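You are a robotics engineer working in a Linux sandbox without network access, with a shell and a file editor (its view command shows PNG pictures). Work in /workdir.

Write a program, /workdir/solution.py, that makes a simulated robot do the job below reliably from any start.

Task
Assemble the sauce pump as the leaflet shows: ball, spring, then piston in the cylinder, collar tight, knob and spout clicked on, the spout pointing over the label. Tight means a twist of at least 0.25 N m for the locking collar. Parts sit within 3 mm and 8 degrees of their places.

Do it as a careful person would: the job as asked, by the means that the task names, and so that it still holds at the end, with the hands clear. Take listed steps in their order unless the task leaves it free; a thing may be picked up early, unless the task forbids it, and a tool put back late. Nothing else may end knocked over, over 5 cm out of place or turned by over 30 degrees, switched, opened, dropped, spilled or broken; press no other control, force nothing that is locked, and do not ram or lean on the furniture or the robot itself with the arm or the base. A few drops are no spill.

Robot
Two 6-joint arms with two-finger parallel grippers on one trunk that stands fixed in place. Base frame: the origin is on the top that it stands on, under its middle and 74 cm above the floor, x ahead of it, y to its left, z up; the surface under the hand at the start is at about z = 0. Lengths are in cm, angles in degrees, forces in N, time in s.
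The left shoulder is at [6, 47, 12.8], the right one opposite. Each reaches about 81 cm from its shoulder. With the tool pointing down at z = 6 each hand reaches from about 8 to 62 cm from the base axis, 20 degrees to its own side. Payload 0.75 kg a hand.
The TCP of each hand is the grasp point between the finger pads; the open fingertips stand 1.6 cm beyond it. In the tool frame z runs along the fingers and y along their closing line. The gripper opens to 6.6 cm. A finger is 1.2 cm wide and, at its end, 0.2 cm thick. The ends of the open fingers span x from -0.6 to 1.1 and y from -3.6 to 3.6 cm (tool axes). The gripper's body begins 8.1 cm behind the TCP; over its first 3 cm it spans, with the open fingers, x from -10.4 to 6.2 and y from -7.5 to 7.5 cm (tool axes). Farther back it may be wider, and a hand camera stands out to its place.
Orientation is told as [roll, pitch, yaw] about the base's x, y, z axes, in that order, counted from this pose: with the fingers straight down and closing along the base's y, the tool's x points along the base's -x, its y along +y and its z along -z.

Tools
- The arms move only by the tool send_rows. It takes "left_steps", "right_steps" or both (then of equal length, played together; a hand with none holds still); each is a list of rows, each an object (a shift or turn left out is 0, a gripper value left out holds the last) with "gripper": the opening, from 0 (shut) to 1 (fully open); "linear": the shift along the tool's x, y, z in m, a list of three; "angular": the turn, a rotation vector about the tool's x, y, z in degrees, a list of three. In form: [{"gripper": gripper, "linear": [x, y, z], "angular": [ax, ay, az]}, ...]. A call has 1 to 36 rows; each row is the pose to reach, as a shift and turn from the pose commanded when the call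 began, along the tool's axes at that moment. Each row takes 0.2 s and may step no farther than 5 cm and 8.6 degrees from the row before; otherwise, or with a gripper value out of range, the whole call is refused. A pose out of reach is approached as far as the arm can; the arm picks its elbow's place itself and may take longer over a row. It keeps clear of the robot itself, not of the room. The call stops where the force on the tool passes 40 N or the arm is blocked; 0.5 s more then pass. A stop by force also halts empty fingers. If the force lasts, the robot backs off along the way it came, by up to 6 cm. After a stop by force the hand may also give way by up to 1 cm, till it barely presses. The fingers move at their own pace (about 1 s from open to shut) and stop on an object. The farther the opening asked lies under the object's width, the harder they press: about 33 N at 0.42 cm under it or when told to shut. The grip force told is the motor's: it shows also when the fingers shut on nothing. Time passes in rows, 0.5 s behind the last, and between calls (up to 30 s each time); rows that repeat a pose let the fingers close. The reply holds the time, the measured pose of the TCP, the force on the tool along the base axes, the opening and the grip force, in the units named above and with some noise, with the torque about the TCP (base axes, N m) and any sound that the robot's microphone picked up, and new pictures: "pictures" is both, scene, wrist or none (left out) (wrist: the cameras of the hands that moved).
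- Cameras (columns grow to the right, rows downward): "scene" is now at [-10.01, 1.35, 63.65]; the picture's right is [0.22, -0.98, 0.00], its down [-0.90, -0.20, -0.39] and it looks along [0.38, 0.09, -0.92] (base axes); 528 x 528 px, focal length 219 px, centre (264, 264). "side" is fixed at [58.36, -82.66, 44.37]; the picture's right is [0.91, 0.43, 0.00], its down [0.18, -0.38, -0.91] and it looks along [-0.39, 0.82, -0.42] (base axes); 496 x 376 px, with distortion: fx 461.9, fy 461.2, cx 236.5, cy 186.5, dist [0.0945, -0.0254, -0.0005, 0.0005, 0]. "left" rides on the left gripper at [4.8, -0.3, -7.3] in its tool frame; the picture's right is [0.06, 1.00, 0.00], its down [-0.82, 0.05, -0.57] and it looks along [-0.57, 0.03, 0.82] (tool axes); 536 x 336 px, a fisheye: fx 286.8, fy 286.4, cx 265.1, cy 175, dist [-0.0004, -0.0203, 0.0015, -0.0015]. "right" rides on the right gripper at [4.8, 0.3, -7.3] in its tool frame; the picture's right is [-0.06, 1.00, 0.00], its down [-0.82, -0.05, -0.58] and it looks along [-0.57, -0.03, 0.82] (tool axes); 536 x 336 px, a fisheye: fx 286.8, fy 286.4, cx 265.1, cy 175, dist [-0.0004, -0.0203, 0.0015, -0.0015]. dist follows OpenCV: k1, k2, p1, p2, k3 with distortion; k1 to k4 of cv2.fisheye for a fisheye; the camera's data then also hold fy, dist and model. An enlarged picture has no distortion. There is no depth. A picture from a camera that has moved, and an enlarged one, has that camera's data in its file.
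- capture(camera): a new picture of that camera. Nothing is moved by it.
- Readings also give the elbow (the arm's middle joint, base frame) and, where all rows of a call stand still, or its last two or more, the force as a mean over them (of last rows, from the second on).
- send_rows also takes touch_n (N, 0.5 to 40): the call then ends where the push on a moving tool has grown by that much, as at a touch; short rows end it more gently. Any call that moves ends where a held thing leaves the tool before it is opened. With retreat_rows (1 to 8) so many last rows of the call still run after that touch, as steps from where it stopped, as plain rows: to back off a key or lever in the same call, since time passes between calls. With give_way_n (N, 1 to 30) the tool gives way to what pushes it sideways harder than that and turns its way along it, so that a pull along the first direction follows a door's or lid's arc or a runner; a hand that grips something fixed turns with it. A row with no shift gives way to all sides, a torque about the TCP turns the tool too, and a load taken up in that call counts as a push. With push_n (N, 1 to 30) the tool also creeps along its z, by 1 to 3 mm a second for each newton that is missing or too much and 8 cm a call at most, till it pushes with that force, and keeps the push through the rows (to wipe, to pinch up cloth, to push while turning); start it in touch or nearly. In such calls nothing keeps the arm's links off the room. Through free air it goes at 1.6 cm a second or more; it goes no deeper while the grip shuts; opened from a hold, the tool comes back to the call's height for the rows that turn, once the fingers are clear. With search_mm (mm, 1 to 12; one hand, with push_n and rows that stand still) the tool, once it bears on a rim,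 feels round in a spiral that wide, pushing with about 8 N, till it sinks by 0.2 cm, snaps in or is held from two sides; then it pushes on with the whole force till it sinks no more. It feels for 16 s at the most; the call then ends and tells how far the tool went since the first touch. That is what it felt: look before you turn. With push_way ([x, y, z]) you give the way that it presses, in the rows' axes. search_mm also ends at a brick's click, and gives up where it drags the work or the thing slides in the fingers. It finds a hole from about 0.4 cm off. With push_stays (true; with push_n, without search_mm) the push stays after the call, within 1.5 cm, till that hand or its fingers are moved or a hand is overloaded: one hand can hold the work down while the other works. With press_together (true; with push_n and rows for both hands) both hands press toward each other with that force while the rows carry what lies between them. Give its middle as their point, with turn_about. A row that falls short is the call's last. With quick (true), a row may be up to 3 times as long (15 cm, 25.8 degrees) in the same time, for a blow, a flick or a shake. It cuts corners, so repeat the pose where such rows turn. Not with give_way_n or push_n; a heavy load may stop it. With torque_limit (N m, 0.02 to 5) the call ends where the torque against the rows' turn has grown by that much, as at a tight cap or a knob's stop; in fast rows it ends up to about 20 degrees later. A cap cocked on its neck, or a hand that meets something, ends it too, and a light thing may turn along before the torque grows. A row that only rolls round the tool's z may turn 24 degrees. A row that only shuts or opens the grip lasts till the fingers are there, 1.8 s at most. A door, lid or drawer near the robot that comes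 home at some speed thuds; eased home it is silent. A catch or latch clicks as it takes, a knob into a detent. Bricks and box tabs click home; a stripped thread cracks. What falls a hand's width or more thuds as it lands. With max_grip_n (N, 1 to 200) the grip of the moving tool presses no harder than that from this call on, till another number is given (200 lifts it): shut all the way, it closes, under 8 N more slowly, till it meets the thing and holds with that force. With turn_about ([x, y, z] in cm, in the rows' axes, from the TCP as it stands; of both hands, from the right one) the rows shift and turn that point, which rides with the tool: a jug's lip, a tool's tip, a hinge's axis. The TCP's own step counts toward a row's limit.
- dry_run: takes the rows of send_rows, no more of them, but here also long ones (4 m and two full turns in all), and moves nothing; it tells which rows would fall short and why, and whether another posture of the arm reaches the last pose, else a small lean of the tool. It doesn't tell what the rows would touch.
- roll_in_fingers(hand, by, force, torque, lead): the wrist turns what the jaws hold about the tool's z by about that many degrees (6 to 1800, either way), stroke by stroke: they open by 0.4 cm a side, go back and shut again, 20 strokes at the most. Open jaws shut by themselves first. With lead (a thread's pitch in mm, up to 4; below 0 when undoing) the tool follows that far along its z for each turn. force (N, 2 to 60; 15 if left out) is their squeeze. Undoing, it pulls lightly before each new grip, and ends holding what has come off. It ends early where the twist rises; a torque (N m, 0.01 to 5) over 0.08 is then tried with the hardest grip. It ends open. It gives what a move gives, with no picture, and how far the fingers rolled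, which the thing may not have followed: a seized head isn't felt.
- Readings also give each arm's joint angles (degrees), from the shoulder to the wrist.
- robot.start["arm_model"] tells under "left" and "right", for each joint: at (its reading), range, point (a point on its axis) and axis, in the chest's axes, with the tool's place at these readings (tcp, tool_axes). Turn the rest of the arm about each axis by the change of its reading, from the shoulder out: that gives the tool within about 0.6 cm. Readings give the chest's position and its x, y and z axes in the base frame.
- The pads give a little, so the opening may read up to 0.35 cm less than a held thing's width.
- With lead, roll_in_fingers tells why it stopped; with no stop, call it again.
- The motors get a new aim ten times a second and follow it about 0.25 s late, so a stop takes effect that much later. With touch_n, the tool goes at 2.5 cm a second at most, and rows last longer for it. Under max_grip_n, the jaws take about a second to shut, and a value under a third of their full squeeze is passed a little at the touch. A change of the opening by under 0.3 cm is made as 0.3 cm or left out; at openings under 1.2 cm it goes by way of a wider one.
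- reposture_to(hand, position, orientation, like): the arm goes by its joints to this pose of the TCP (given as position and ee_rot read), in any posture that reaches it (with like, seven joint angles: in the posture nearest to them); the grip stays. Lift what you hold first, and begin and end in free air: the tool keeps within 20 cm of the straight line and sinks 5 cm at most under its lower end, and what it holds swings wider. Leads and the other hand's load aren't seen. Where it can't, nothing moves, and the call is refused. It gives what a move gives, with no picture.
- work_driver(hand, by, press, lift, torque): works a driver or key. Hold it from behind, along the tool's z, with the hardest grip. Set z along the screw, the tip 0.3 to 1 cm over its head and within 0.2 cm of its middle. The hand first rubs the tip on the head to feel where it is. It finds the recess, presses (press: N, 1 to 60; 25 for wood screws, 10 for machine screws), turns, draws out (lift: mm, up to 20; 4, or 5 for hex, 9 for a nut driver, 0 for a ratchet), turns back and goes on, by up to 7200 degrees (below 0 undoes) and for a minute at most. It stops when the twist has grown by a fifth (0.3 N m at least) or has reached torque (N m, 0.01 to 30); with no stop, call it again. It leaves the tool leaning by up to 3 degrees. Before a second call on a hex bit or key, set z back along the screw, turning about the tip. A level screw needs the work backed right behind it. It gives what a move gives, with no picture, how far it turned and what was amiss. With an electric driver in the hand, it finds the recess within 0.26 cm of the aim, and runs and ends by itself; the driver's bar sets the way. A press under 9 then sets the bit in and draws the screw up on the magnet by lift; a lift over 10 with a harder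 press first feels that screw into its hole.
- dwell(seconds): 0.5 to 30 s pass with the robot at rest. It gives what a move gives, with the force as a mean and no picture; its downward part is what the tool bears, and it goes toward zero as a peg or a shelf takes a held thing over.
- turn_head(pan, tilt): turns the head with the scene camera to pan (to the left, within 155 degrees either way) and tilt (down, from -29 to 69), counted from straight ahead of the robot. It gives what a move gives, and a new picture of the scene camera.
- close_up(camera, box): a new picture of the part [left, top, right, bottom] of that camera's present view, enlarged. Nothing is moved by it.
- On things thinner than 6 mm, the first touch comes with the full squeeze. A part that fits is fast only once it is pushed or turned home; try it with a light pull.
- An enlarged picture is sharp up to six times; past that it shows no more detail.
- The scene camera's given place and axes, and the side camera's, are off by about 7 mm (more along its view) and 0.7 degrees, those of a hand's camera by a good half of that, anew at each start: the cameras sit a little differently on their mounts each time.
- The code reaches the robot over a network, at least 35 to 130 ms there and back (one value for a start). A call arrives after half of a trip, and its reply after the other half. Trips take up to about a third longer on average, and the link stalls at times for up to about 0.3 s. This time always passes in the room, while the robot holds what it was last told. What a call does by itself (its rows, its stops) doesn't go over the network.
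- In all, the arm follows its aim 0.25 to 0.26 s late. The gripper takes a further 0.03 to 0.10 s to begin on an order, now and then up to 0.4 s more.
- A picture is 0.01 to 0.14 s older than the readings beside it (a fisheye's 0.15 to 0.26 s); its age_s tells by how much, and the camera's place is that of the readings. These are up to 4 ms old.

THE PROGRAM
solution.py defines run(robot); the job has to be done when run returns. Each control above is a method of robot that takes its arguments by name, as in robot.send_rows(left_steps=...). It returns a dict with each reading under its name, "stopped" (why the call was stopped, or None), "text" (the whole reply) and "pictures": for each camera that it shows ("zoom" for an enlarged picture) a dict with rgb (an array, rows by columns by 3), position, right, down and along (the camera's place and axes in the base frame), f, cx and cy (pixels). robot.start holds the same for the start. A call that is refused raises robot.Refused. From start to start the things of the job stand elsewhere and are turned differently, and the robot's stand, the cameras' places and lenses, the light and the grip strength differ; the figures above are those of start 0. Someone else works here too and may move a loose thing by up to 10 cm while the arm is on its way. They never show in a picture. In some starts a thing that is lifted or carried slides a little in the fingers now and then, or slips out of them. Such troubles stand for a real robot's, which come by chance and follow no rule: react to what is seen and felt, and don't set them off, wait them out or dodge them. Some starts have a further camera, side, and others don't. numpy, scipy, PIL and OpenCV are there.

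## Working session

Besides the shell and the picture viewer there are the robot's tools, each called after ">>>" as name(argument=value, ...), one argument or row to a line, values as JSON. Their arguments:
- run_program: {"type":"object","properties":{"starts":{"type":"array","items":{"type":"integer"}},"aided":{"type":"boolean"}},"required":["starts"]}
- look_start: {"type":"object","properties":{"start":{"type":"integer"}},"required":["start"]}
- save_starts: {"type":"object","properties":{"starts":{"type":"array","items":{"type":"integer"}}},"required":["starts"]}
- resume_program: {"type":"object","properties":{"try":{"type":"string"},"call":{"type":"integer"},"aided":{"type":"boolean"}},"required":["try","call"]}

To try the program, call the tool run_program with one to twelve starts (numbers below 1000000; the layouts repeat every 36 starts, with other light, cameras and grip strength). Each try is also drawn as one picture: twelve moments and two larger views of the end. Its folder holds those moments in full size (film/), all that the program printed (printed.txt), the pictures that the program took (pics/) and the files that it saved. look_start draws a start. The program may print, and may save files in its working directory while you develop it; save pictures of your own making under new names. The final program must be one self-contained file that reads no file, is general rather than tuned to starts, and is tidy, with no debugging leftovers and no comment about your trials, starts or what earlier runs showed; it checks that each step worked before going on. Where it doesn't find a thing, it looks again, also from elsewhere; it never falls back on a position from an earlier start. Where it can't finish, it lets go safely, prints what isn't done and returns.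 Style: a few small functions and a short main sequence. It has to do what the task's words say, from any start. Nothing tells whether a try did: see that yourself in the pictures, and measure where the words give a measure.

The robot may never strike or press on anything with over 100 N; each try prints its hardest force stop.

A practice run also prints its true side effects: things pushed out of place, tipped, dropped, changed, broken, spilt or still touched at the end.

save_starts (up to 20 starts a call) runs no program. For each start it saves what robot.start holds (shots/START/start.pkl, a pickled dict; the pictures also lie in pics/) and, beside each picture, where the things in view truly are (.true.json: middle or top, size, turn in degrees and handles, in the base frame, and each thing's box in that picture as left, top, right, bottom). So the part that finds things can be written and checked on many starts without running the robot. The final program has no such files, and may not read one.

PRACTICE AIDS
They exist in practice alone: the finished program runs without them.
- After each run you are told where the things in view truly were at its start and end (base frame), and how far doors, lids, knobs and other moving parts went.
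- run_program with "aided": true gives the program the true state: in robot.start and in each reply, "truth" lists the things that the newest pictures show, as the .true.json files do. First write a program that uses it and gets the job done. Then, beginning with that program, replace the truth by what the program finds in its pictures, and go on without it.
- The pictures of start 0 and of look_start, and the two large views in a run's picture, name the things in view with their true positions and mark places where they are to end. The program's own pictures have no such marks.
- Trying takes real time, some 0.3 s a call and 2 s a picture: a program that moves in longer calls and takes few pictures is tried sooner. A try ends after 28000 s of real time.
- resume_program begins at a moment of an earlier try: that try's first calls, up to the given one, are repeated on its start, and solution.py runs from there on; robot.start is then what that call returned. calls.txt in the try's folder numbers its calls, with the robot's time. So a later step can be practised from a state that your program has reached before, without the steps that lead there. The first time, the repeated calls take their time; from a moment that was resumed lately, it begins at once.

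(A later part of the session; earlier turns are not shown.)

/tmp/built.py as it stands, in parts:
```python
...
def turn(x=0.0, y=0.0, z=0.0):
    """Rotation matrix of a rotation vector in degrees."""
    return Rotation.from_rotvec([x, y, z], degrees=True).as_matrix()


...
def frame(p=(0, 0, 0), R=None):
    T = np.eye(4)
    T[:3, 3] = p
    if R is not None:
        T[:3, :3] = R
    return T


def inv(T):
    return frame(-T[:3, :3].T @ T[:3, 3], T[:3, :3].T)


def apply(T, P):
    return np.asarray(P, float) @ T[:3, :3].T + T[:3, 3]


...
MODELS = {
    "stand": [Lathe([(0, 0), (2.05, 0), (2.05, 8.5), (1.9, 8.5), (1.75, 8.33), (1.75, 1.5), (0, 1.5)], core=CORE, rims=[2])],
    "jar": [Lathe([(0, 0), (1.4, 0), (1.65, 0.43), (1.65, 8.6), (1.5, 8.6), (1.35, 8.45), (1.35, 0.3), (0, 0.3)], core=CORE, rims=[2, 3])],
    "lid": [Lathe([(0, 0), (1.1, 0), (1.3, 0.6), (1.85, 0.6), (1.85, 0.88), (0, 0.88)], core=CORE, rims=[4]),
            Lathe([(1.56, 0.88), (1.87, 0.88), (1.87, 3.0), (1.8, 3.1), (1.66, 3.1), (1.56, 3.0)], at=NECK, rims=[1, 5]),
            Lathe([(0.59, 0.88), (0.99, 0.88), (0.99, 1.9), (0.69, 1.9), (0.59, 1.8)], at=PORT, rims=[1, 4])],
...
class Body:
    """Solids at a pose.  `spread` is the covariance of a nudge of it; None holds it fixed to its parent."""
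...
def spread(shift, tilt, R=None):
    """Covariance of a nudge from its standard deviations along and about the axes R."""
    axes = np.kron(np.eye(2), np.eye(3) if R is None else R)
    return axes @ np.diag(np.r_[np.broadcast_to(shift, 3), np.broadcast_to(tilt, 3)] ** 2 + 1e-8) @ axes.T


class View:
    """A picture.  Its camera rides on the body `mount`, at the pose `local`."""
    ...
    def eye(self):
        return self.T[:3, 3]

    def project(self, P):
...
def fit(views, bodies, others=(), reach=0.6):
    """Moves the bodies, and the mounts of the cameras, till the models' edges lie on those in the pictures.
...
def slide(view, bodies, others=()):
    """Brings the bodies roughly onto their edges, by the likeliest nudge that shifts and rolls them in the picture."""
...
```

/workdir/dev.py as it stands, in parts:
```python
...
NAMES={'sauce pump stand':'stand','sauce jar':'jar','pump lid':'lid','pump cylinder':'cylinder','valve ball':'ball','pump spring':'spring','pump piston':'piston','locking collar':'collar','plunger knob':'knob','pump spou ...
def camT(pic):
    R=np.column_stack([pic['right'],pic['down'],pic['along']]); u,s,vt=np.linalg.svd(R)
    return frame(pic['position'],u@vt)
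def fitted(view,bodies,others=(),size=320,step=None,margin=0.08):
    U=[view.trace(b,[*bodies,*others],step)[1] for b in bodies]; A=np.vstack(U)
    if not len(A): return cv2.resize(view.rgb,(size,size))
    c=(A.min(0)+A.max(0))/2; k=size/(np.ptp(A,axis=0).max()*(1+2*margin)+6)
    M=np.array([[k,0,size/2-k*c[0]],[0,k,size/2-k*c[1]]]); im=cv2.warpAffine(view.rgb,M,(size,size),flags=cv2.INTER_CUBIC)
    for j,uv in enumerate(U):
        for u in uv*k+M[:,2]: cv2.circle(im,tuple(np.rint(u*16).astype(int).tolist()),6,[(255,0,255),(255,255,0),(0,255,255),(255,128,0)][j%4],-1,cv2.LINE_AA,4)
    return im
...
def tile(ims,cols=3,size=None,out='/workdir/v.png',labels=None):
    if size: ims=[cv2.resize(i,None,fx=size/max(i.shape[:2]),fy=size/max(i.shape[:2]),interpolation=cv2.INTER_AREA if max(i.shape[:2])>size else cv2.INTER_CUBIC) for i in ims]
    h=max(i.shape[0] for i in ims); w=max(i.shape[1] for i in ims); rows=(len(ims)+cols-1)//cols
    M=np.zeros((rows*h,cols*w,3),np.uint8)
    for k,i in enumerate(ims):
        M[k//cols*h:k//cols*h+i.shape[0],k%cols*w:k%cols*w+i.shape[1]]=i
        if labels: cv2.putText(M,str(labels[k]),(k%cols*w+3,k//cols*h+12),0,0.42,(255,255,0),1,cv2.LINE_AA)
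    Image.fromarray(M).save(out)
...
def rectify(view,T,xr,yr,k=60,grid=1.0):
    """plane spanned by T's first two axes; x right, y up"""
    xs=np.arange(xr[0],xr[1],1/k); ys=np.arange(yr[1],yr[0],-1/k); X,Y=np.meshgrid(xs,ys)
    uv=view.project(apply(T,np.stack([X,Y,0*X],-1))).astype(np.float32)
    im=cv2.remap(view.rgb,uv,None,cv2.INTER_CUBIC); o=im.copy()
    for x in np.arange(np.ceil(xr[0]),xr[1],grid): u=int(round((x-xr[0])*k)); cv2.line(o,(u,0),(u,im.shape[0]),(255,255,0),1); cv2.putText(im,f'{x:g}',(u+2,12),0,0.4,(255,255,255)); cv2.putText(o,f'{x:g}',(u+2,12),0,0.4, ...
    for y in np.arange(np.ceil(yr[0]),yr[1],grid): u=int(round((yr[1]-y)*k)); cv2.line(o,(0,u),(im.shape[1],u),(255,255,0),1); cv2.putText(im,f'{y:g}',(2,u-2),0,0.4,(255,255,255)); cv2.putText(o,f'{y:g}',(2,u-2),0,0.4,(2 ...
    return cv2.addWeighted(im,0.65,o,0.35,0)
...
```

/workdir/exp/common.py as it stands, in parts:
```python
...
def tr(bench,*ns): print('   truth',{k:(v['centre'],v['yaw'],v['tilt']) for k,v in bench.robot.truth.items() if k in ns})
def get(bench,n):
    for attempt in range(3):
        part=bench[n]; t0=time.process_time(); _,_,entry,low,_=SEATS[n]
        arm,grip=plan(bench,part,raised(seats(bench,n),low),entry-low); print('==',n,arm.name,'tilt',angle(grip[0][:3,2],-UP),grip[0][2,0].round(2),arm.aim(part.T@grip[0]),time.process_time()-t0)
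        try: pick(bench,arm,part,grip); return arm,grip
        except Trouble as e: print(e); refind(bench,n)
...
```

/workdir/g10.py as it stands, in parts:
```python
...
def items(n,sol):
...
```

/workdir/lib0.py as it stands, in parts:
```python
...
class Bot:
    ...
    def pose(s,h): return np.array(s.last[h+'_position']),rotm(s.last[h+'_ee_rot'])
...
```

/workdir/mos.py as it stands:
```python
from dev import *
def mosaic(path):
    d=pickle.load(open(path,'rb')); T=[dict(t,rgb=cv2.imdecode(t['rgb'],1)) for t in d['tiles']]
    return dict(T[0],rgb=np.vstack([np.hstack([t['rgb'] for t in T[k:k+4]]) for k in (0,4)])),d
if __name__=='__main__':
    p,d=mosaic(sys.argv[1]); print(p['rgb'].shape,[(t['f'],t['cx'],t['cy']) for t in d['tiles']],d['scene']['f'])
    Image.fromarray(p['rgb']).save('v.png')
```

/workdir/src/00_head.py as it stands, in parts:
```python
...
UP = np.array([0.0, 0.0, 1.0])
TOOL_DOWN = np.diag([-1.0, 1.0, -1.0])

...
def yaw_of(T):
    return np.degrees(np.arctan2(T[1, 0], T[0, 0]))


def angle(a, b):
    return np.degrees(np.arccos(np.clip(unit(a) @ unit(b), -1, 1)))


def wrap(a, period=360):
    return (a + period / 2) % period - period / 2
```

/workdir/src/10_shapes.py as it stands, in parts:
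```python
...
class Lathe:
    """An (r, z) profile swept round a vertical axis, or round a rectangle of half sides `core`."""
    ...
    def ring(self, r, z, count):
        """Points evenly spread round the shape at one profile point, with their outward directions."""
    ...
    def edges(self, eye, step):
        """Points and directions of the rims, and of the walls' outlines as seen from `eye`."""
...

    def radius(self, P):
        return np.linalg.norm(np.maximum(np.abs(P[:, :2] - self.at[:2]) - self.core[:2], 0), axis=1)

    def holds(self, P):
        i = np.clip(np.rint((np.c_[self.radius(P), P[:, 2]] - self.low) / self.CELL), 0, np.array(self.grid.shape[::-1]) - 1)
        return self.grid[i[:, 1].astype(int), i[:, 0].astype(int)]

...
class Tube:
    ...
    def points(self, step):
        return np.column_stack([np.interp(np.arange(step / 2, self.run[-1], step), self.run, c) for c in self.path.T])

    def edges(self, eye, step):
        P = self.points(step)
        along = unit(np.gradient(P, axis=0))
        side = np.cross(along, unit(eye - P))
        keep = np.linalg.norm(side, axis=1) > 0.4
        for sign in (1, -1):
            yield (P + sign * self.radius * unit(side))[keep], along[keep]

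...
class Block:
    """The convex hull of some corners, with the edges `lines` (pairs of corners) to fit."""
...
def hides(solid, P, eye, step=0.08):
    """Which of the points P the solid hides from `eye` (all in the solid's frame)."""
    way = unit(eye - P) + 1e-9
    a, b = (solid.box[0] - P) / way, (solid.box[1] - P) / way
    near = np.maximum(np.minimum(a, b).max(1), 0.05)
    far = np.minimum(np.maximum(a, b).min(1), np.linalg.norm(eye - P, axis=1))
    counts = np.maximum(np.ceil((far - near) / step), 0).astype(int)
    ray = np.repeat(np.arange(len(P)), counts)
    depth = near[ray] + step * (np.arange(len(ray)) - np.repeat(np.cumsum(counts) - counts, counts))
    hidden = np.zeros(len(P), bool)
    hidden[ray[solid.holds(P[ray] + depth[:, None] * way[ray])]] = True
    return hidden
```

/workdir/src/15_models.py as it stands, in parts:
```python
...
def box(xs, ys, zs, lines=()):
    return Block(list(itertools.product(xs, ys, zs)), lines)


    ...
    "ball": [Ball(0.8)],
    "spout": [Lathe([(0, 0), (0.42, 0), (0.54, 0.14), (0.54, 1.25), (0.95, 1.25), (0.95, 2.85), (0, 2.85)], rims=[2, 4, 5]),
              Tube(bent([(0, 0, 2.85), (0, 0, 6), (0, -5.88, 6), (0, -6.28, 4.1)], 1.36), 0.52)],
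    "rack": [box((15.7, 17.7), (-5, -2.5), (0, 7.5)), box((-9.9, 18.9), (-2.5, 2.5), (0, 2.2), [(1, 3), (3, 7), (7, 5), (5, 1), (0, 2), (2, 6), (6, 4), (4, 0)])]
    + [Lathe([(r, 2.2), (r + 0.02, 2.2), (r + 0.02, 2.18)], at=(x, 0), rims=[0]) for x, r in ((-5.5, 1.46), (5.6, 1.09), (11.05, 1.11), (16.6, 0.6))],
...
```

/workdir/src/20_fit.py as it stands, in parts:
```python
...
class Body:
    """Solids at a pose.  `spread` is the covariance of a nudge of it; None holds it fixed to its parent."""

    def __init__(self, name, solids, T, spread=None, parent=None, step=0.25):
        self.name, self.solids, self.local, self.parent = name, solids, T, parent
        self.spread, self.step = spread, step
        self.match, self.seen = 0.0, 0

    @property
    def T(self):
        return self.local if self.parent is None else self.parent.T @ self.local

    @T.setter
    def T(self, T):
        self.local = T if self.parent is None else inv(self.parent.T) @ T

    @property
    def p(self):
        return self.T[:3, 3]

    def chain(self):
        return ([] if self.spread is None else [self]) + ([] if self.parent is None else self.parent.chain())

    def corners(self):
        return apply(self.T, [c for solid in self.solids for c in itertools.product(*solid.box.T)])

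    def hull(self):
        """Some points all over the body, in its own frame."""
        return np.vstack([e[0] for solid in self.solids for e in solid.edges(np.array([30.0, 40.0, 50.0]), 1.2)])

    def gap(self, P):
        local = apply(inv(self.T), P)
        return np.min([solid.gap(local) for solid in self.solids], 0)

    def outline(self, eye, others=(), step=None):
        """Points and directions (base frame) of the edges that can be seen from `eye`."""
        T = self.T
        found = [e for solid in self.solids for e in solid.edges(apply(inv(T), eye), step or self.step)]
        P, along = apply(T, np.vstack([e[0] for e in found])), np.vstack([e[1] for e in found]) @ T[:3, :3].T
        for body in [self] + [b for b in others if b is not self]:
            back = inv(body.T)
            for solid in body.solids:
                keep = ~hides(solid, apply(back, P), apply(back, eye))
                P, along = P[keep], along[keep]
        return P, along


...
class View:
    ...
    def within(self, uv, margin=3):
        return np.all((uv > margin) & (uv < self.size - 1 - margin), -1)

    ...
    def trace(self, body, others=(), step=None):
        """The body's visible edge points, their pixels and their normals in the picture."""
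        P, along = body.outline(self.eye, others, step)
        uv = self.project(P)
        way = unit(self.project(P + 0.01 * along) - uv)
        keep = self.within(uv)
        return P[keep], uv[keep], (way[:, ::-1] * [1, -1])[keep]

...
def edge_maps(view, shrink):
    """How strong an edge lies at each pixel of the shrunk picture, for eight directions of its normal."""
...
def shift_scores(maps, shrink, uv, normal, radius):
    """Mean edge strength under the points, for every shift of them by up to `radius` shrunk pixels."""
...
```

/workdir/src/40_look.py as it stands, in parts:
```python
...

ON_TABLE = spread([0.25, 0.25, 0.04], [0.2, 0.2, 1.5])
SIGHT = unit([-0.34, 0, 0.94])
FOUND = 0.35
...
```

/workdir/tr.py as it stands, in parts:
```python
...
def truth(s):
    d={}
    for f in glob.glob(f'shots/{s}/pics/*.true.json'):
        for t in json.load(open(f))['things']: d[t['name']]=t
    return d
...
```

View /workdir/v.png

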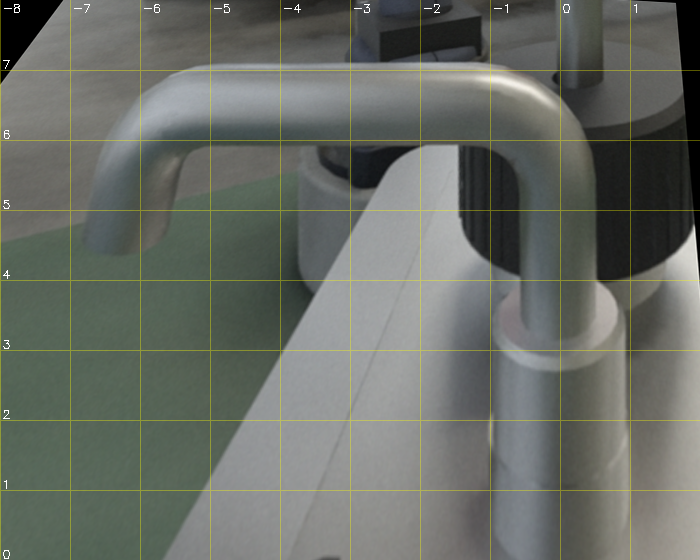

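```bash
cd /workdir && cat > t1.py <<'EOF'
from mos import *
ims=[]
for s in range(12):
    p,d=mosaic(f'runs/029_start{s}/d.pkl'); v=View(p,Body('h',[],camT(p)),np.eye(4))
    L=np.log(cv2.GaussianBlur(p['rgb'].astype(np.float32),(0,0),1.5)+8)
    G=np.array([(x,y,0) for x in range(10,50,2) for y in range(-35,36,2)]); uv=v.project(G).astype(int); mat=np.median(L[uv[:,1],uv[:,0]],0); L-=mat
    o=f'{s} mat{np.exp(mat)-8} '
    for n,dz in (('collar',1.4),('knob',1.3),('jar',0),('lid',-0.7),('stand',3),('cylinder',0),('piston',0),('spring',0),('ball',0)):
        if n not in d['truth']: continue
        c=np.array(d['truth'][n]['centre'])+[0,0,dz]+(np.array([0,0,0])); u=v.project(c).astype(int); r=14 if n in('collar','knob','jar','lid','stand') else 3
        x=np.median(L[u[1]-r:u[1]+r,u[0]-r:u[0]+r].reshape(-1,3),0)
        if n in('collar','knob','jar','lid','stand'): o+=f'{n[:3]} b{x.mean():.2f} g{x[1]-(x[0]+x[2])/2:.2f} r{x[0]-x[2]:.2f} | '
    print(o)
    b=L.mean(2); g=L[...,1]-(L[...,0]+L[...,2])/2; r=L[...,0]-L[...,2]
    ims.append((np.dstack([np.clip(-g/0.2,0,1),np.clip(b/0.8+0.5,0,1)*0.5,np.clip(-r/1,0,1)])*255).astype(np.uint8)[130:900,380:1850])
tile(ims,3,660)
EOF
python3 t1.py
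```

```text
0 mat[81.01 96.6  82.02] col b-0.51 g-0.11 r0.02 | kno b-0.22 g-0.54 r1.11 | jar b-0.86 g-0.11 r0.06 | lid b-0.39 g-0.01 r-0.12 | sta b0.25 g-0.12 r0.01 | 
1 mat[82.03 91.82 77.66] col b-0.37 g-0.12 r0.05 | kno b-0.11 g-0.51 r1.05 | jar b-0.60 g-0.12 r0.07 | lid b0.20 g-0.12 r0.01 | sta b0.19 g-0.12 r0.04 | 
2 mat[ 86.33 101.91  93.92] col b-0.35 g-0.12 r0.05 | kno b-0.17 g-0.49 r0.99 | jar b-1.09 g-0.13 r0.05 | lid b0.33 g-0.11 r0.08 | sta b0.28 g-0.11 r0.07 | 
3 mat[84.42 98.71 87.48] col b-0.57 g-0.11 r0.04 | kno b-0.09 g-0.48 r0.98 | jar b-0.76 g-0.12 r0.04 | lid b0.28 g-0.13 r0.02 | sta b0.13 g-0.10 r0.05 | 
4 mat[142.58 151.08 128.01] col b-0.43 g-0.11 r0.04 | kno b-0.03 g-0.42 r0.82 | jar b-0.70 g-0.11 r0.05 | lid b-0.59 g0.01 r-0.03 | sta b0.41 g-0.11 r0.00 | 
5 mat[81.2  87.25 70.18] col b-0.33 g-0.11 r0.03 | kno b-0.01 g-0.04 r0.11 | jar b-0.99 g-0.12 r0.01 | lid b0.31 g-0.09 r0.07 | sta b0.11 g-0.11 r0.04 | 
6 mat[74.63 87.61 77.81] col b-0.39 g-0.12 r0.07 | kno b-0.19 g-0.53 r1.11 | jar b-1.18 g-0.12 r0.05 | lid b0.27 g-0.12 r0.05 | sta b0.28 g-0.12 r0.06 | 
7 mat[78.02 94.41 81.5 ] col b-0.40 g-0.12 r0.05 | kno b-0.18 g-0.53 r1.09 | jar b-1.20 g-0.13 r0.04 | lid b0.39 g-0.12 r0.06 | sta b0.25 g-0.12 r0.06 | 
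8 mat[70.73 81.21 69.55] col b-0.56 g-0.11 r0.04 | kno b-0.23 g-0.53 r1.12 | jar b-1.09 g-0.12 r0.02 | lid b0.47 g-0.12 r0.05 | sta b0.14 g-0.11 r0.04 | 
9 mat[68.56 79.14 67.73] col b-0.27 g-0.13 r0.04 | kno b-0.14 g-0.52 r1.08 | jar b-0.90 g-0.12 r0.05 | lid b0.35 g-0.11 r0.06 | sta b0.39 g-0.12 r0.06 | 
10 mat[77.01 87.79 74.14] col b-0.45 g-0.12 r0.05 | kno b-0.03 g-0.09 r0.21 | jar b-0.55 g-0.13 r0.07 | lid b0.30 g-0.12 r0.07 | sta b0.35 g-0.13 r0.04 | 
11 mat[ 84.19 100.05  85.24] col b-0.53 g-0.12 r0.05 | kno b-0.21 g-0.44 r0.85 | jar b-0.98 g-0.13 r0.04 | lid b-0.22 g-0.01 r-0.07 | sta b0.19 g-0.11 r0.04 | 
```

View /workdir/v.png

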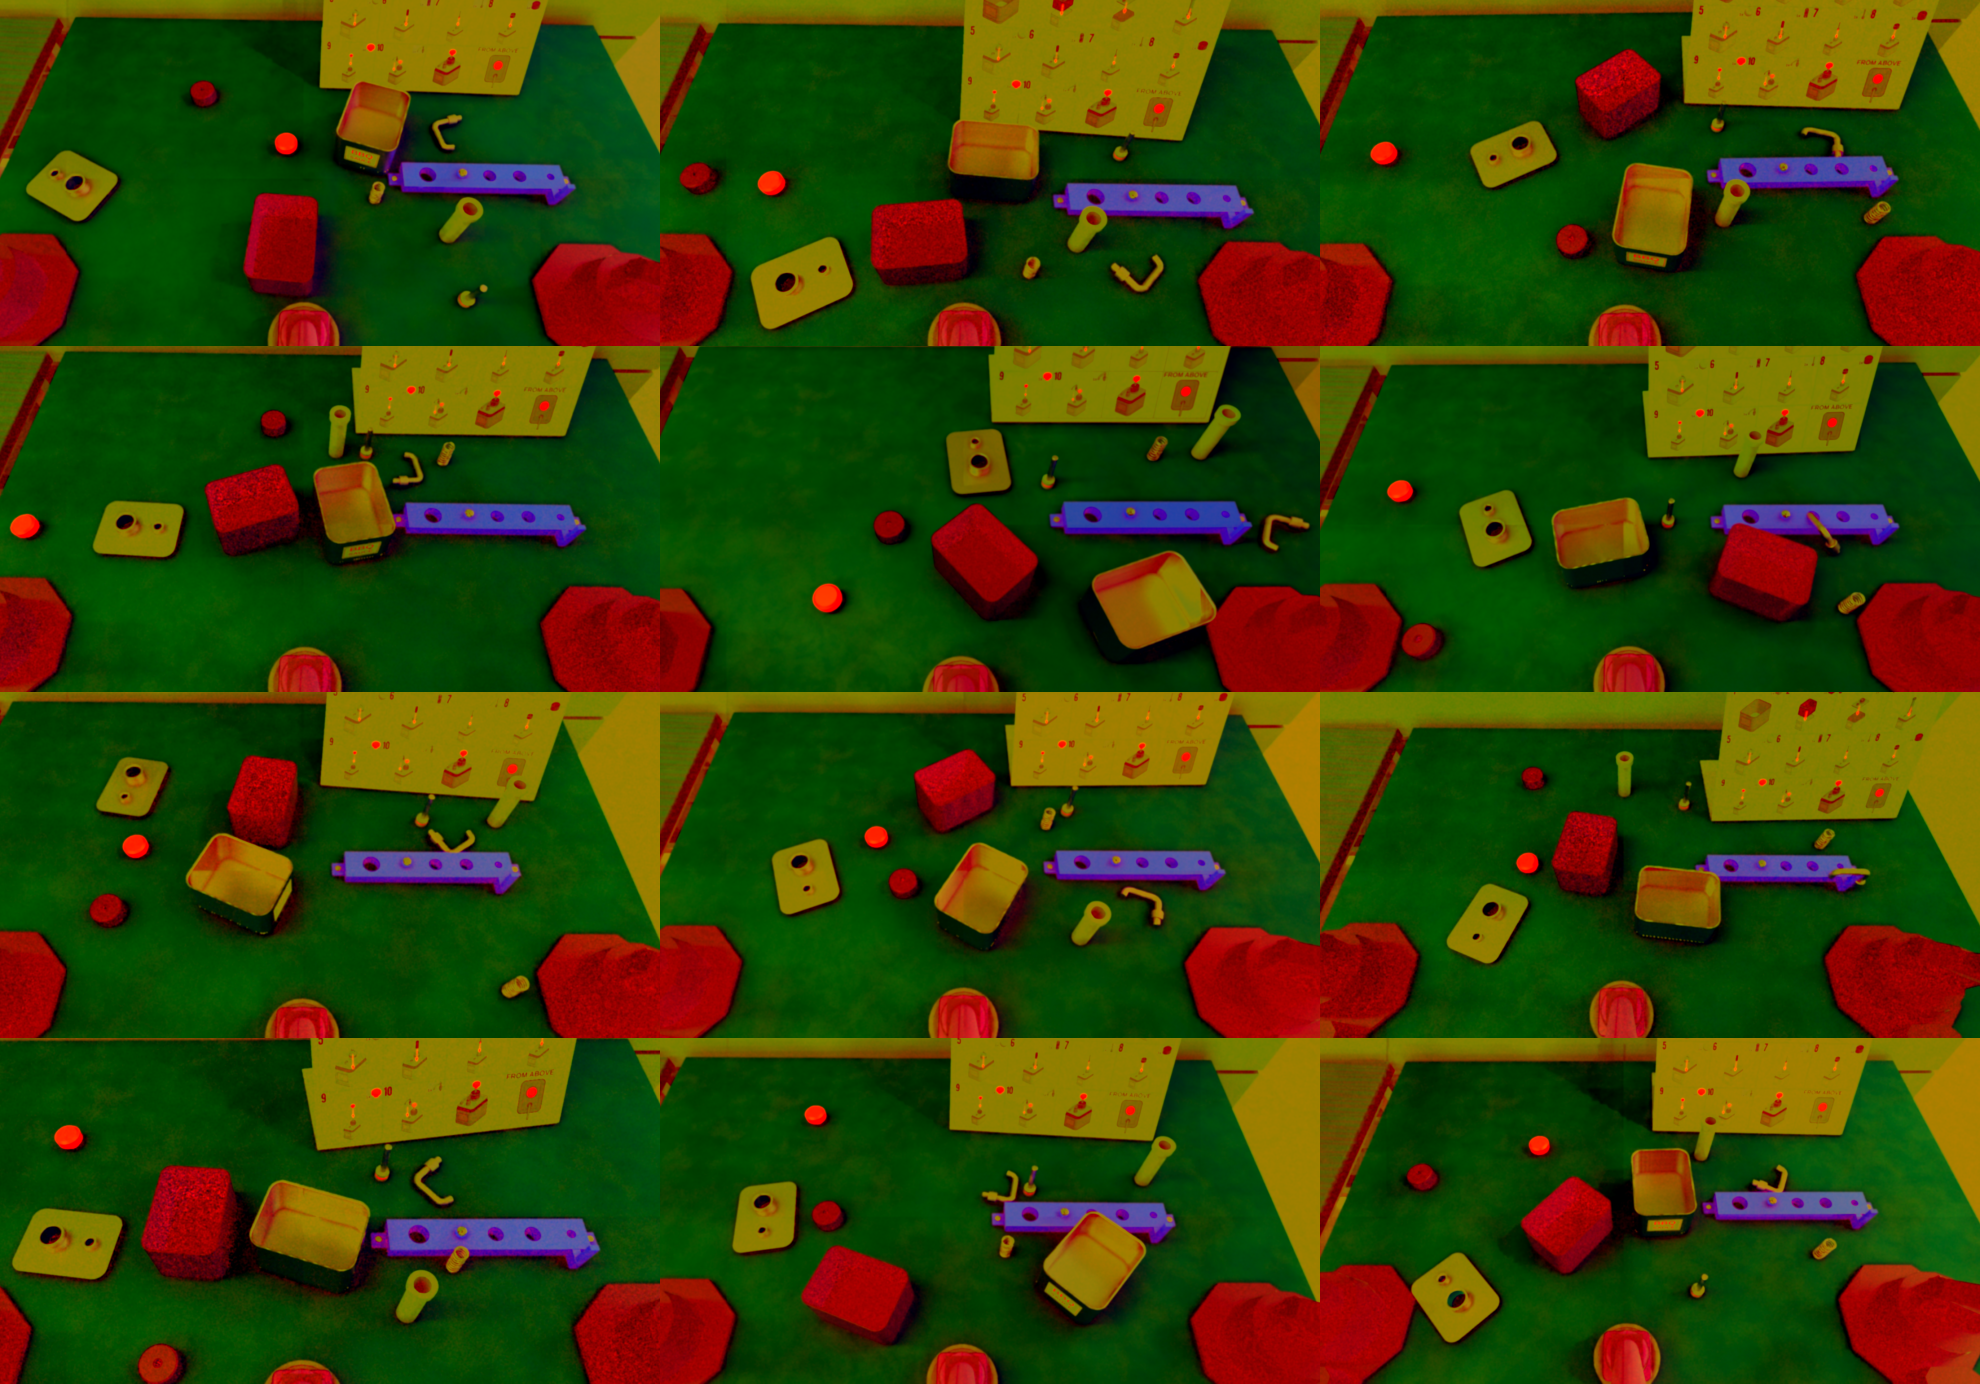

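```bash
cd /workdir && cat > t1.py <<'EOF'
from mos import *
ims=[]
for s in (0,2,3,10,11,6,7,5):
    p,d=mosaic(f'runs/029_start{s}/d.pkl'); v=View(p,Body('h',[],camT(p)),np.eye(4)); t=d['truth']['stand']
    b=Body('stand',MODELS['stand'],frame(np.array(t['centre'])*[1,1,0],turn(z=t['yaw'])),spread([.6,.6,.01],[.1,.1,1]))
    slide(v,[b]); fit([v],[b])
    T=b.T if apply(inv(b.T),v.eye)[1]<0 else b.T@frame(R=turn(z=180))
    ims.append(rectify(v,T@frame((0,-7.2,0),np.array([[1,0,0],[0,0,-1],[0,1,0.]])),(-6,6),(-0.5,9),36))
tile(ims,4)
EOF
python3 t1.py
```

```text
(no output)
```

View /workdir/v.png

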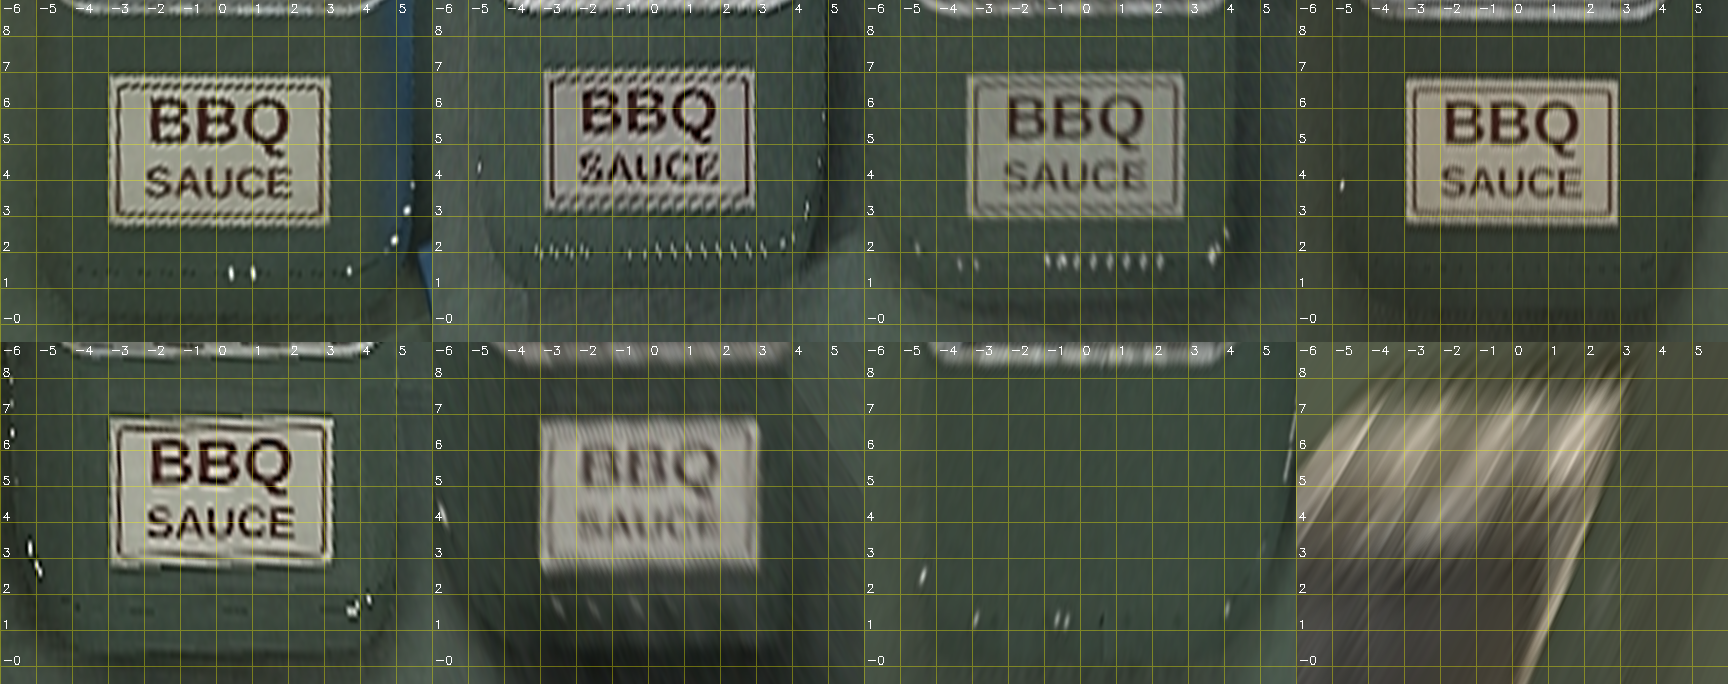

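```bash
cd /workdir && cp -r src src_v1 && python3 - <<'EOF'
import re
def sub(f,a,b):
    s=open(f).read(); assert s.count(a)==1,(f,a,s.count(a)); open(f,'w').write(s.replace(a,b))
f='src/10_shapes.py'
sub(f,'''    def radius(self, P):
''','''    def inside(self):
        """Points that lie well within the shape's outline from any side."""
        heights = np.linspace(*self.box[:, 2], 7)[1:-1] if len(self.rims) > 1 else self.profile[self.rims, 1]
        radii = [max(self.profile[self.profile[:, 1] >= z - 0.01, 0].max() - 1, 0) for z in heights]
        return np.vstack([self.ring(r, z, 30 // len(heights))[0] for r, z in zip(radii, heights)])

    def radius(self, P):
''')
sub(f,'''    def holds(self, P):
        return np.isfinite(self.tree''','''    def inside(self):
        return self.points(0.25)

    def holds(self, P):
        return np.isfinite(self.tree''')
sub(f,'''    def holds(self, P):
        return self.gap(P) < -0.04''','''    def inside(self):
        return self.radius * (UP + 0.4 * np.vstack([np.eye(3), -np.eye(3)]))

    def holds(self, P):
        return self.gap(P) < -0.04''')
sub(f,'''    def holds(self, P):
        return self.gap(P) < -0.02''','''    def inside(self):
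        return np.vstack([self.corners + share * (self.corners.mean(0) - self.corners) for share in (0.15, 0.5)])

    def holds(self, P):
        return self.gap(P) < -0.02''')
f='src/15_models.py'
sub(f,'(0.54, 1.25), (0.95, 1.25), (0.95, 2.85), (0, 2.85)], rims=[2, 4, 5])','(0.54, 1.05), (0.95, 1.05), (0.95, 2.72), (0.82, 2.85), (0, 2.85)], rims=[2, 4, 5])')
sub(f,'''    "rack": [''','''    "label": [box((-3, 3), (-7.25, -7.2), (2.85, 6.85), [(0, 1), (1, 5), (5, 4), (4, 0)])],
    "leaflet": [Block([(x, y, z) for x in (-21, 21) for y, z in ((-9.65, 0.2), (4.4, 26.4), (9.65, 0))], [(0, 1), (1, 4), (4, 3), (3, 0)])],
    "rack": [''')
f='src/20_fit.py'
sub(f,'''    def corners(self):
''','''    @property
    def middle(self):
        own = np.vstack([solid.box for solid in self.solids])
        return apply(self.T, (own.min(0) + own.max(0)) / 2)

    def corners(self):
''')
sub(f,'''        for body in [self] + [b for b in others if b is not self]:
            back = inv(body.T)
            for solid in body.solids:
                keep = ~hides(solid, apply(back, P), apply(back, eye))
                P, along = P[keep], along[keep]
        return P, along
''','''        keep = in_sight(P, eye, dict.fromkeys([self, *others]))
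        return P[keep], along[keep]


def in_sight(P, eye, bodies):
    """The indices of the points that none of the bodies hides from `eye`."""
    keep = np.arange(len(P))
    for body in bodies:
        back = inv(body.T)
        for solid in body.solids:
            keep = keep[~hides(solid, apply(back, P[keep]), apply(back, eye))]
    return keep
''')
sub('src/10_shapes.py','''    counts = np.maximum(np.ceil((far - near) / step), 0).astype(int)
''','''    step = max(step, np.ptp(solid.box, axis=0).min() / 100)
    counts = np.maximum(np.ceil((far - near) / step), 0).astype(int)
''')
EOF
cat > src/35_find.py <<'EOF'

# ---------------------------------------------------------------- finding things anywhere on the table

TABLE = np.array([[-8.0, -62.0], [68.0, 62.0]])
ON_TABLE = spread([0.25, 0.25, 0.04], [0.2, 0.2, 1.5])
ROUND = ("knob", "collar", "cylinder", "spring", "piston", "ball")

# thing: its colour, and the tilts at which it may rest (the largest things come first)
LOOKS = {
    "leaflet": ("pale", (0,)), "rack": ("blue", (0,)), "jar": ("dark", (0,)), "stand": ("pale", (0,)), "lid": ("pale", (0,)),
    "knob": ("red", (0, 180, 53)), "collar": ("dark", (0, 180)), "cylinder": ("pale", (0, 88)), "spout": ("pale", (-97, 97)),
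    "spring": ("pale", (0, 90)), "piston": ("pale", (0, 95)), "ball": ("pale", (0,)),
}


def table_grid(step):
    return np.array([(x, y, 0) for x in np.arange(*TABLE[:, 0], step) for y in np.arange(*TABLE[:, 1], step)])


def sample(image, uv):
    cells = np.rint(uv).astype(int)
    return image[np.clip(cells[..., 1], 0, image.shape[0] - 1), np.clip(cells[..., 0], 0, image.shape[1] - 1)]


class Finder:
    """Seeks things in one view, by their colour against the green mat and by their edges."""

    def __init__(self, view, known):
        self.view, self.known, self.maps = view, [], {}
        log = np.log(cv2.GaussianBlur(view.rgb.astype(np.float32), (0, 0), 1.2) + 8)
        uv = view.project(table_grid(2))
        mat = sample(log, uv[view.within(uv)])
        log -= np.median(mat[np.argsort(mat @ [0.5, -1, 0.5])[:len(mat) // 2]], 0)
        light, warm = log.mean(2), log[..., 0] - log[..., 2]
        red, blue = np.clip((warm - 0.45) / 0.2, 0, 1), np.clip((-warm - 0.3) / 0.2, 0, 1)
        grey = np.clip((log @ np.float32([0.5, -1, 0.5]) - 0.04) / 0.05, 0, 1) * (1 - red) * (1 - blue)
        self.paints = {"red": red, "blue": blue, "dark": grey * np.clip(-light / 0.15, 0, 1), "pale": grey * np.clip(light / 0.2 + 2, 0, 1)}
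        for body in known:
            self.explain(body)

    def explain(self, body):
        """Takes a known body's colour out of the search."""
        self.known.append(body)
        mask = np.zeros(self.view.size[::-1], np.uint8)
        for solid in body.solids:
            for P in np.array_split(solid.skin(), 12 if isinstance(solid, Tube) else 1):
                uv = self.view.project(apply(body.T, P))
                cv2.fillConvexPoly(mask, cv2.convexHull(np.clip(uv, -5000, 5000).astype(np.int32)), 1)
        mask = cv2.dilate(mask, np.ones((7, 7), np.uint8)) > 0
        for paint in ("pale", "dark", "red") if body.name not in ("rack", "jar") else (LOOKS[body.name][0],):
            self.paints[paint][mask] *= 0.3

    def pixels(self, p):
        """Pixels per cm of a shift along x and y at the point p."""
        return (self.view.project(p + np.eye(3)[:2]) - self.view.project(p)).T

    def guesses(self, body, turns, cell, height):
        """The body's likeliest poses with one of the turns, best first."""
        view, paint = self.view, self.paints[LOOKS[body.name][0]]
        body.T = np.eye(4)
        middle, hull, inner = body.middle, body.hull(), np.vstack([solid.inside() for solid in body.solids])
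        sites = table_grid(14 * cell)
        sites = sites[view.within(view.project(sites), -20)]
        shrink = max(1, round(cell * np.linalg.norm(self.pixels(sites.mean(0)), axis=0).max()))
        maps = self.maps.setdefault(shrink, None) or edge_maps(view, shrink)
        self.maps[shrink] = maps
        paint = cv2.resize(paint, maps[0].shape[::-1], interpolation=cv2.INTER_AREA)
        near = cv2.dilate(paint, np.ones((17, 17), np.uint8))
        poses = np.array([frame(-(R @ middle) * [1, 1, 0] + (height - (hull @ R[2]).min()) * UP, R) for R in turns])
        colour = np.array([sample(near, view.project(sites[:, None] + apply(T, inner)) / shrink).mean(1) for T in poses])
        found = []
        for k in np.argsort(-colour.ravel())[:min(np.sum(colour > 0.6 * colour.max()), 400 + 2 * len(turns))]:
            body.T = frame(sites[k % len(sites)]) @ poses[k // len(sites)]
            _, uv, normal = view.trace(body, step=max(2 * cell, 0.3))
            if len(uv) > 6:
                scores = shift_scores(maps, shrink, uv, normal, 10)
                scores *= shift_scores([paint] * 8, shrink, view.project(apply(body.T, inner)), inner[:, :2], 10)
                shift = np.linalg.solve(self.pixels(body.middle), shrink * (np.array(np.unravel_index(scores.argmax(), scores.shape))[::-1] - 10))
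                found.append((scores.max(), frame([*shift, 0]) @ body.T))
        return [T for _, T in sorted(found, key=lambda pair: -pair[0])]

    def rate(self, body, T, doubt, reach=0.6):
        """Fits the body from the pose T on.  Returns how well it then suits the picture, and its pose."""
        body.T, body.spread = T, doubt
        others = [other for other in self.known if other.gap(body.middle[None])[0] < 25]
        if min([other.gap(apply(T, body.hull())).min() for other in others], default=0) < -1.5:
            return 0, T
        fit([self.view], [body], others, reach)
        inner = apply(body.T, np.vstack([solid.inside() for solid in body.solids]))
        seen = inner[in_sight(inner, self.view.eye, others)]
        colour = sample(self.paints[LOOKS[body.name][0]], self.view.project(seen)).sum() / max(len(seen), 0.7 * len(inner))
        return body.match * colour, body.T

    def find(self, name, height=0):
        """The thing, as it best suits the picture, or None."""
        body = Body(name, MODELS[name], np.eye(4), step=0.25 if name in ("leaflet", "rack", "jar", "stand", "lid") else 0.15)
        cell = max(np.linalg.norm(np.ptp(body.corners(), axis=0)) / 40, 0.17)
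        searches = [([turn(z=yaw) @ turn(y=tilt) for yaw in range(0, 1 if name in ROUND and tilt % 180 == 0 else 360, 6)], cell,
                     spread([3 * cell, 3 * cell, 0.04], [0.3, 0.3, 3])) for tilt in LOOKS[name][1]]
        if name == "spout":
            searches.append((Rotation.random(3000, random_state=0).as_matrix(), 1.5 * cell, spread(0.5, 10)))
        best = (0.0, None, None)
        for turns, cell, doubt in searches:
            if best[0] < SURE:
                rated = [(*self.rate(body, T, doubt, max(2 * cell, 0.6)), doubt) for T in self.guesses(body, turns, cell, height)[:6 + len(turns) // 100]]
                best = max([best, *rated], key=lambda entry: entry[0])
        body.score, body.T, body.spread = best
        return body if body.score > LIKELY else None


SURE, LIKELY = 0.4, 0.05
EOF
python3 - <<'EOF'
def sub(f,a,b):
    s=open(f).read(); assert s.count(a)==1,(f,a,s.count(a)); open(f,'w').write(s.replace(a,b))
f='/workdir/src/10_shapes.py'
sub(f,'''    def inside(self):
        """Points that lie well''','''    def skin(self):
        """Points on the surface that span the shape."""
        return np.vstack([self.ring(r, z, 12 + int(4 * r + 3 * self.core.sum()))[0] for r, z in self.profile if r > 0])

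    def inside(self):
        """Points that lie well''')
sub(f,'''    def inside(self):
        return self.points(0.25)''','''    def skin(self):
        return (self.points(0.4)[:, None] + self.radius * AXES).reshape(-1, 3)

    def inside(self):
        return self.points(0.25)''')
sub(f,'''    def inside(self):
        return self.radius * (UP + 0.4 * np.vstack([np.eye(3), -np.eye(3)]))''','''    def skin(self):
        return self.radius * (UP + AXES)

    def inside(self):
        return self.radius * (UP + 0.4 * AXES)''')
sub(f,'''    def inside(self):
        return np.vstack([self.corners +''','''    def skin(self):
        return self.corners

    def inside(self):
        return np.vstack([self.corners +''')
sub('/workdir/src/00_head.py','TOOL_DOWN =','AXES = np.vstack([np.eye(3), -np.eye(3)])\nTOOL_DOWN =')
sub('/workdir/src/20_fit.py','''        return np.vstack([e[0] for solid in self.solids for e in solid.edges(np.array([30.0, 40.0, 50.0]), 1.2)])''','''        return np.vstack([solid.skin() for solid in self.solids])''')
sub('/workdir/src/40_look.py','ON_TABLE = spread([0.25, 0.25, 0.04], [0.2, 0.2, 1.5])\n','')
EOF
cat > tf.py <<'EOF'
from mos import *
import time
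HALF=dict(stand=4.25,jar=4.3,lid=1.55,cylinder=5.4,ball=0.8,spring=2.4,piston=3.9,collar=1.4,knob=1.35,leaflet=13.2)
def one(path):
    p,d=mosaic(path); v=View(p,Body('h',[],camT(p)),np.eye(4)); s=int(path.split('start')[1].split('/')[0])%36
    import tr; T={NAMES[k]:t for k,t in tr.truth(s).items() if k in NAMES}
    fx=[Body("post", [Lathe([(0, 0), (5.5, 0), (5.5, 40), (0, 40)])], frame((-5, 0, 0)))]+[Body("foot", [Lathe([(0, 0), (8.5, 0), (8.5, 15), (0, 15)])], frame((6,y,0))) for y in (47,-47)]
    F=Finder(v,fx); o=f'{s}: '; B=[]
    for n in LOOKS:
        t0=time.process_time(); b=F.find(n,2.0 if n=='ball' else 0); dt=time.process_time()-t0
        if b is None: o+=f'{n} NONE | '; continue
        F.explain(b); B.append(b); t=T.get(n if n!='rack' else 'ball'); c=b.p if n=='rack' else b.middle; e=np.linalg.norm((c-t['centre'])[:2])
        ye=wrap(yaw_of(b.T)-t['yaw'],180 if n in('stand','jar') else 360) if n in('stand','jar','lid','leaflet','rack') else angle(b.T[:3,2],UP)-t['tilt']
        o+=f'{n[:3]} {b.score:.2f}'+(f' E{e:.1f}' if e>1.8 else '')+(f' A{ye:.0f}' if abs(ye)>3 else '')+(f' {dt:.0f}s' if dt>3 else '')+' | '
    print(o,flush=True); return fitted(v,B[2:],B[:2],900,0.4,0.02),fitted(v,[b for b in B if b.name=='spout'] or B,B,200)
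if __name__=='__main__':
    from multiprocessing import Pool
    R=Pool(2).map(one,sys.argv[1:],1); tile([r[1] for r in R],6); tile([r[0] for r in R[:4]],2,out='v0.png')
EOF
export OMP_NUM_THREADS=1 OPENBLAS_NUM_THREADS=1; time python3 tf.py runs/029_start*/d.pkl
```

```text
1: lea 0.21 E5.4 A-170 | rac 0.64 | jar 0.74 | sta 0.34 E40.3 A84 | lid 0.60 A180 | kno 0.75 | col 0.72 | cyl 0.64 | spo 0.48 E55.6 A-36 18s | spr 0.46 | pis 0.21 E29.9 | bal 0.41 | 
0: lea 0.61 | rac 0.69 | jar 0.58 | sta 0.63 | lid 0.35 A179 | kno 0.72 | col 0.74 | cyl 0.68 | spo 0.41 E44.1 A-22 18s | spr 0.65 | pis 0.27 E34.5 A95 | bal 0.59 | 
11: lea 0.51 E2.1 | rac 0.66 E2.1 | jar 0.67 | sta 0.69 E1.8 | lid 0.35 A-180 | kno 0.74 E2.3 | col 0.76 E2.1 | cyl 0.44 E2.7 | spo 0.53 E2.5 | spr 0.65 E2.1 | pis 0.37 E71.8 A95 | bal 0.50 E2.3 | 
10: lea 0.65 | rac 0.45 E8.3 A180 | jar 0.53 | sta 0.43 | lid 0.41 A180 | kno 0.72 | col 0.71 | cyl 0.70 | spo 0.52 E61.4 A-37 19s | spr 0.58 | pis 0.43 | bal 0.52 E13.1 | 
2: lea 0.20 E11.2 A-179 | rac 0.65 | jar 0.67 | sta 0.85 | lid 0.64 A-179 | kno 0.75 | col 0.65 | cyl 0.60 | spo 0.48 E39.8 A-44 21s | spr 0.70 | pis 0.47 E60.7 | bal 0.47 | 
4: lea 0.85 | rac 0.75 | jar 0.74 | sta 0.86 | lid 0.63 A-180 | kno 0.76 | col 0.72 | cyl 0.76 | spo 0.40 | spr 0.57 | pis 0.30 E76.6 A95 | bal 0.45 | 
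3: lea 0.82 | rac 0.68 | jar 0.65 | sta 0.71 | lid 0.29 | kno 0.76 | col 0.70 | cyl 0.71 | spo 0.40 E75.1 A36 23s | spr 0.60 | pis 0.43 E62.8 | bal 0.42 E12.2 | 
6: lea 0.85 | rac 0.64 | jar 0.68 | sta 0.88 | lid 0.42 | kno 0.74 | col 0.65 | cyl 0.48 | spo 0.50 | spr 0.64 | pis 0.33 E49.3 A95 | bal 0.42 | 
7: lea 0.83 | rac 0.70 | jar 0.80 | sta 0.77 | lid 0.31 A180 | kno 0.73 | col 0.70 | cyl 0.67 | spo 0.42 | spr 0.66 | pis 0.35 E79.7 A95 | bal 0.46 | 
5: lea 0.51 | rac 0.51 E9.2 A180 | jar 0.58 | sta 0.93 | lid 0.61 A-180 | kno 0.78 | col 0.73 | cyl 0.32 | spo 0.40 22s | spr 0.61 | pis 0.44 E47.8 | bal 0.38 E81.5 | 
8: lea 0.64 | rac 0.62 | jar 0.67 | sta 0.89 | lid 0.61 A179 | kno 0.69 | col 0.70 | cyl 0.74 | spo 0.39 E99.7 A133 22s | spr 0.68 | pis 0.25 E73.1 A95 | bal 0.43 E21.6 | 
9: lea 0.75 | rac 0.63 | jar 0.69 | sta 0.67 | lid 0.32 A180 | kno 0.74 | col 0.66 | cyl 0.66 | spo 0.57 E82.0 A-31 22s | spr 0.63 | pis 0.29 E75.4 A95 | bal 0.50 | 
real	3m7.683s
user	5m17.463s
sys	0m0.733s
```

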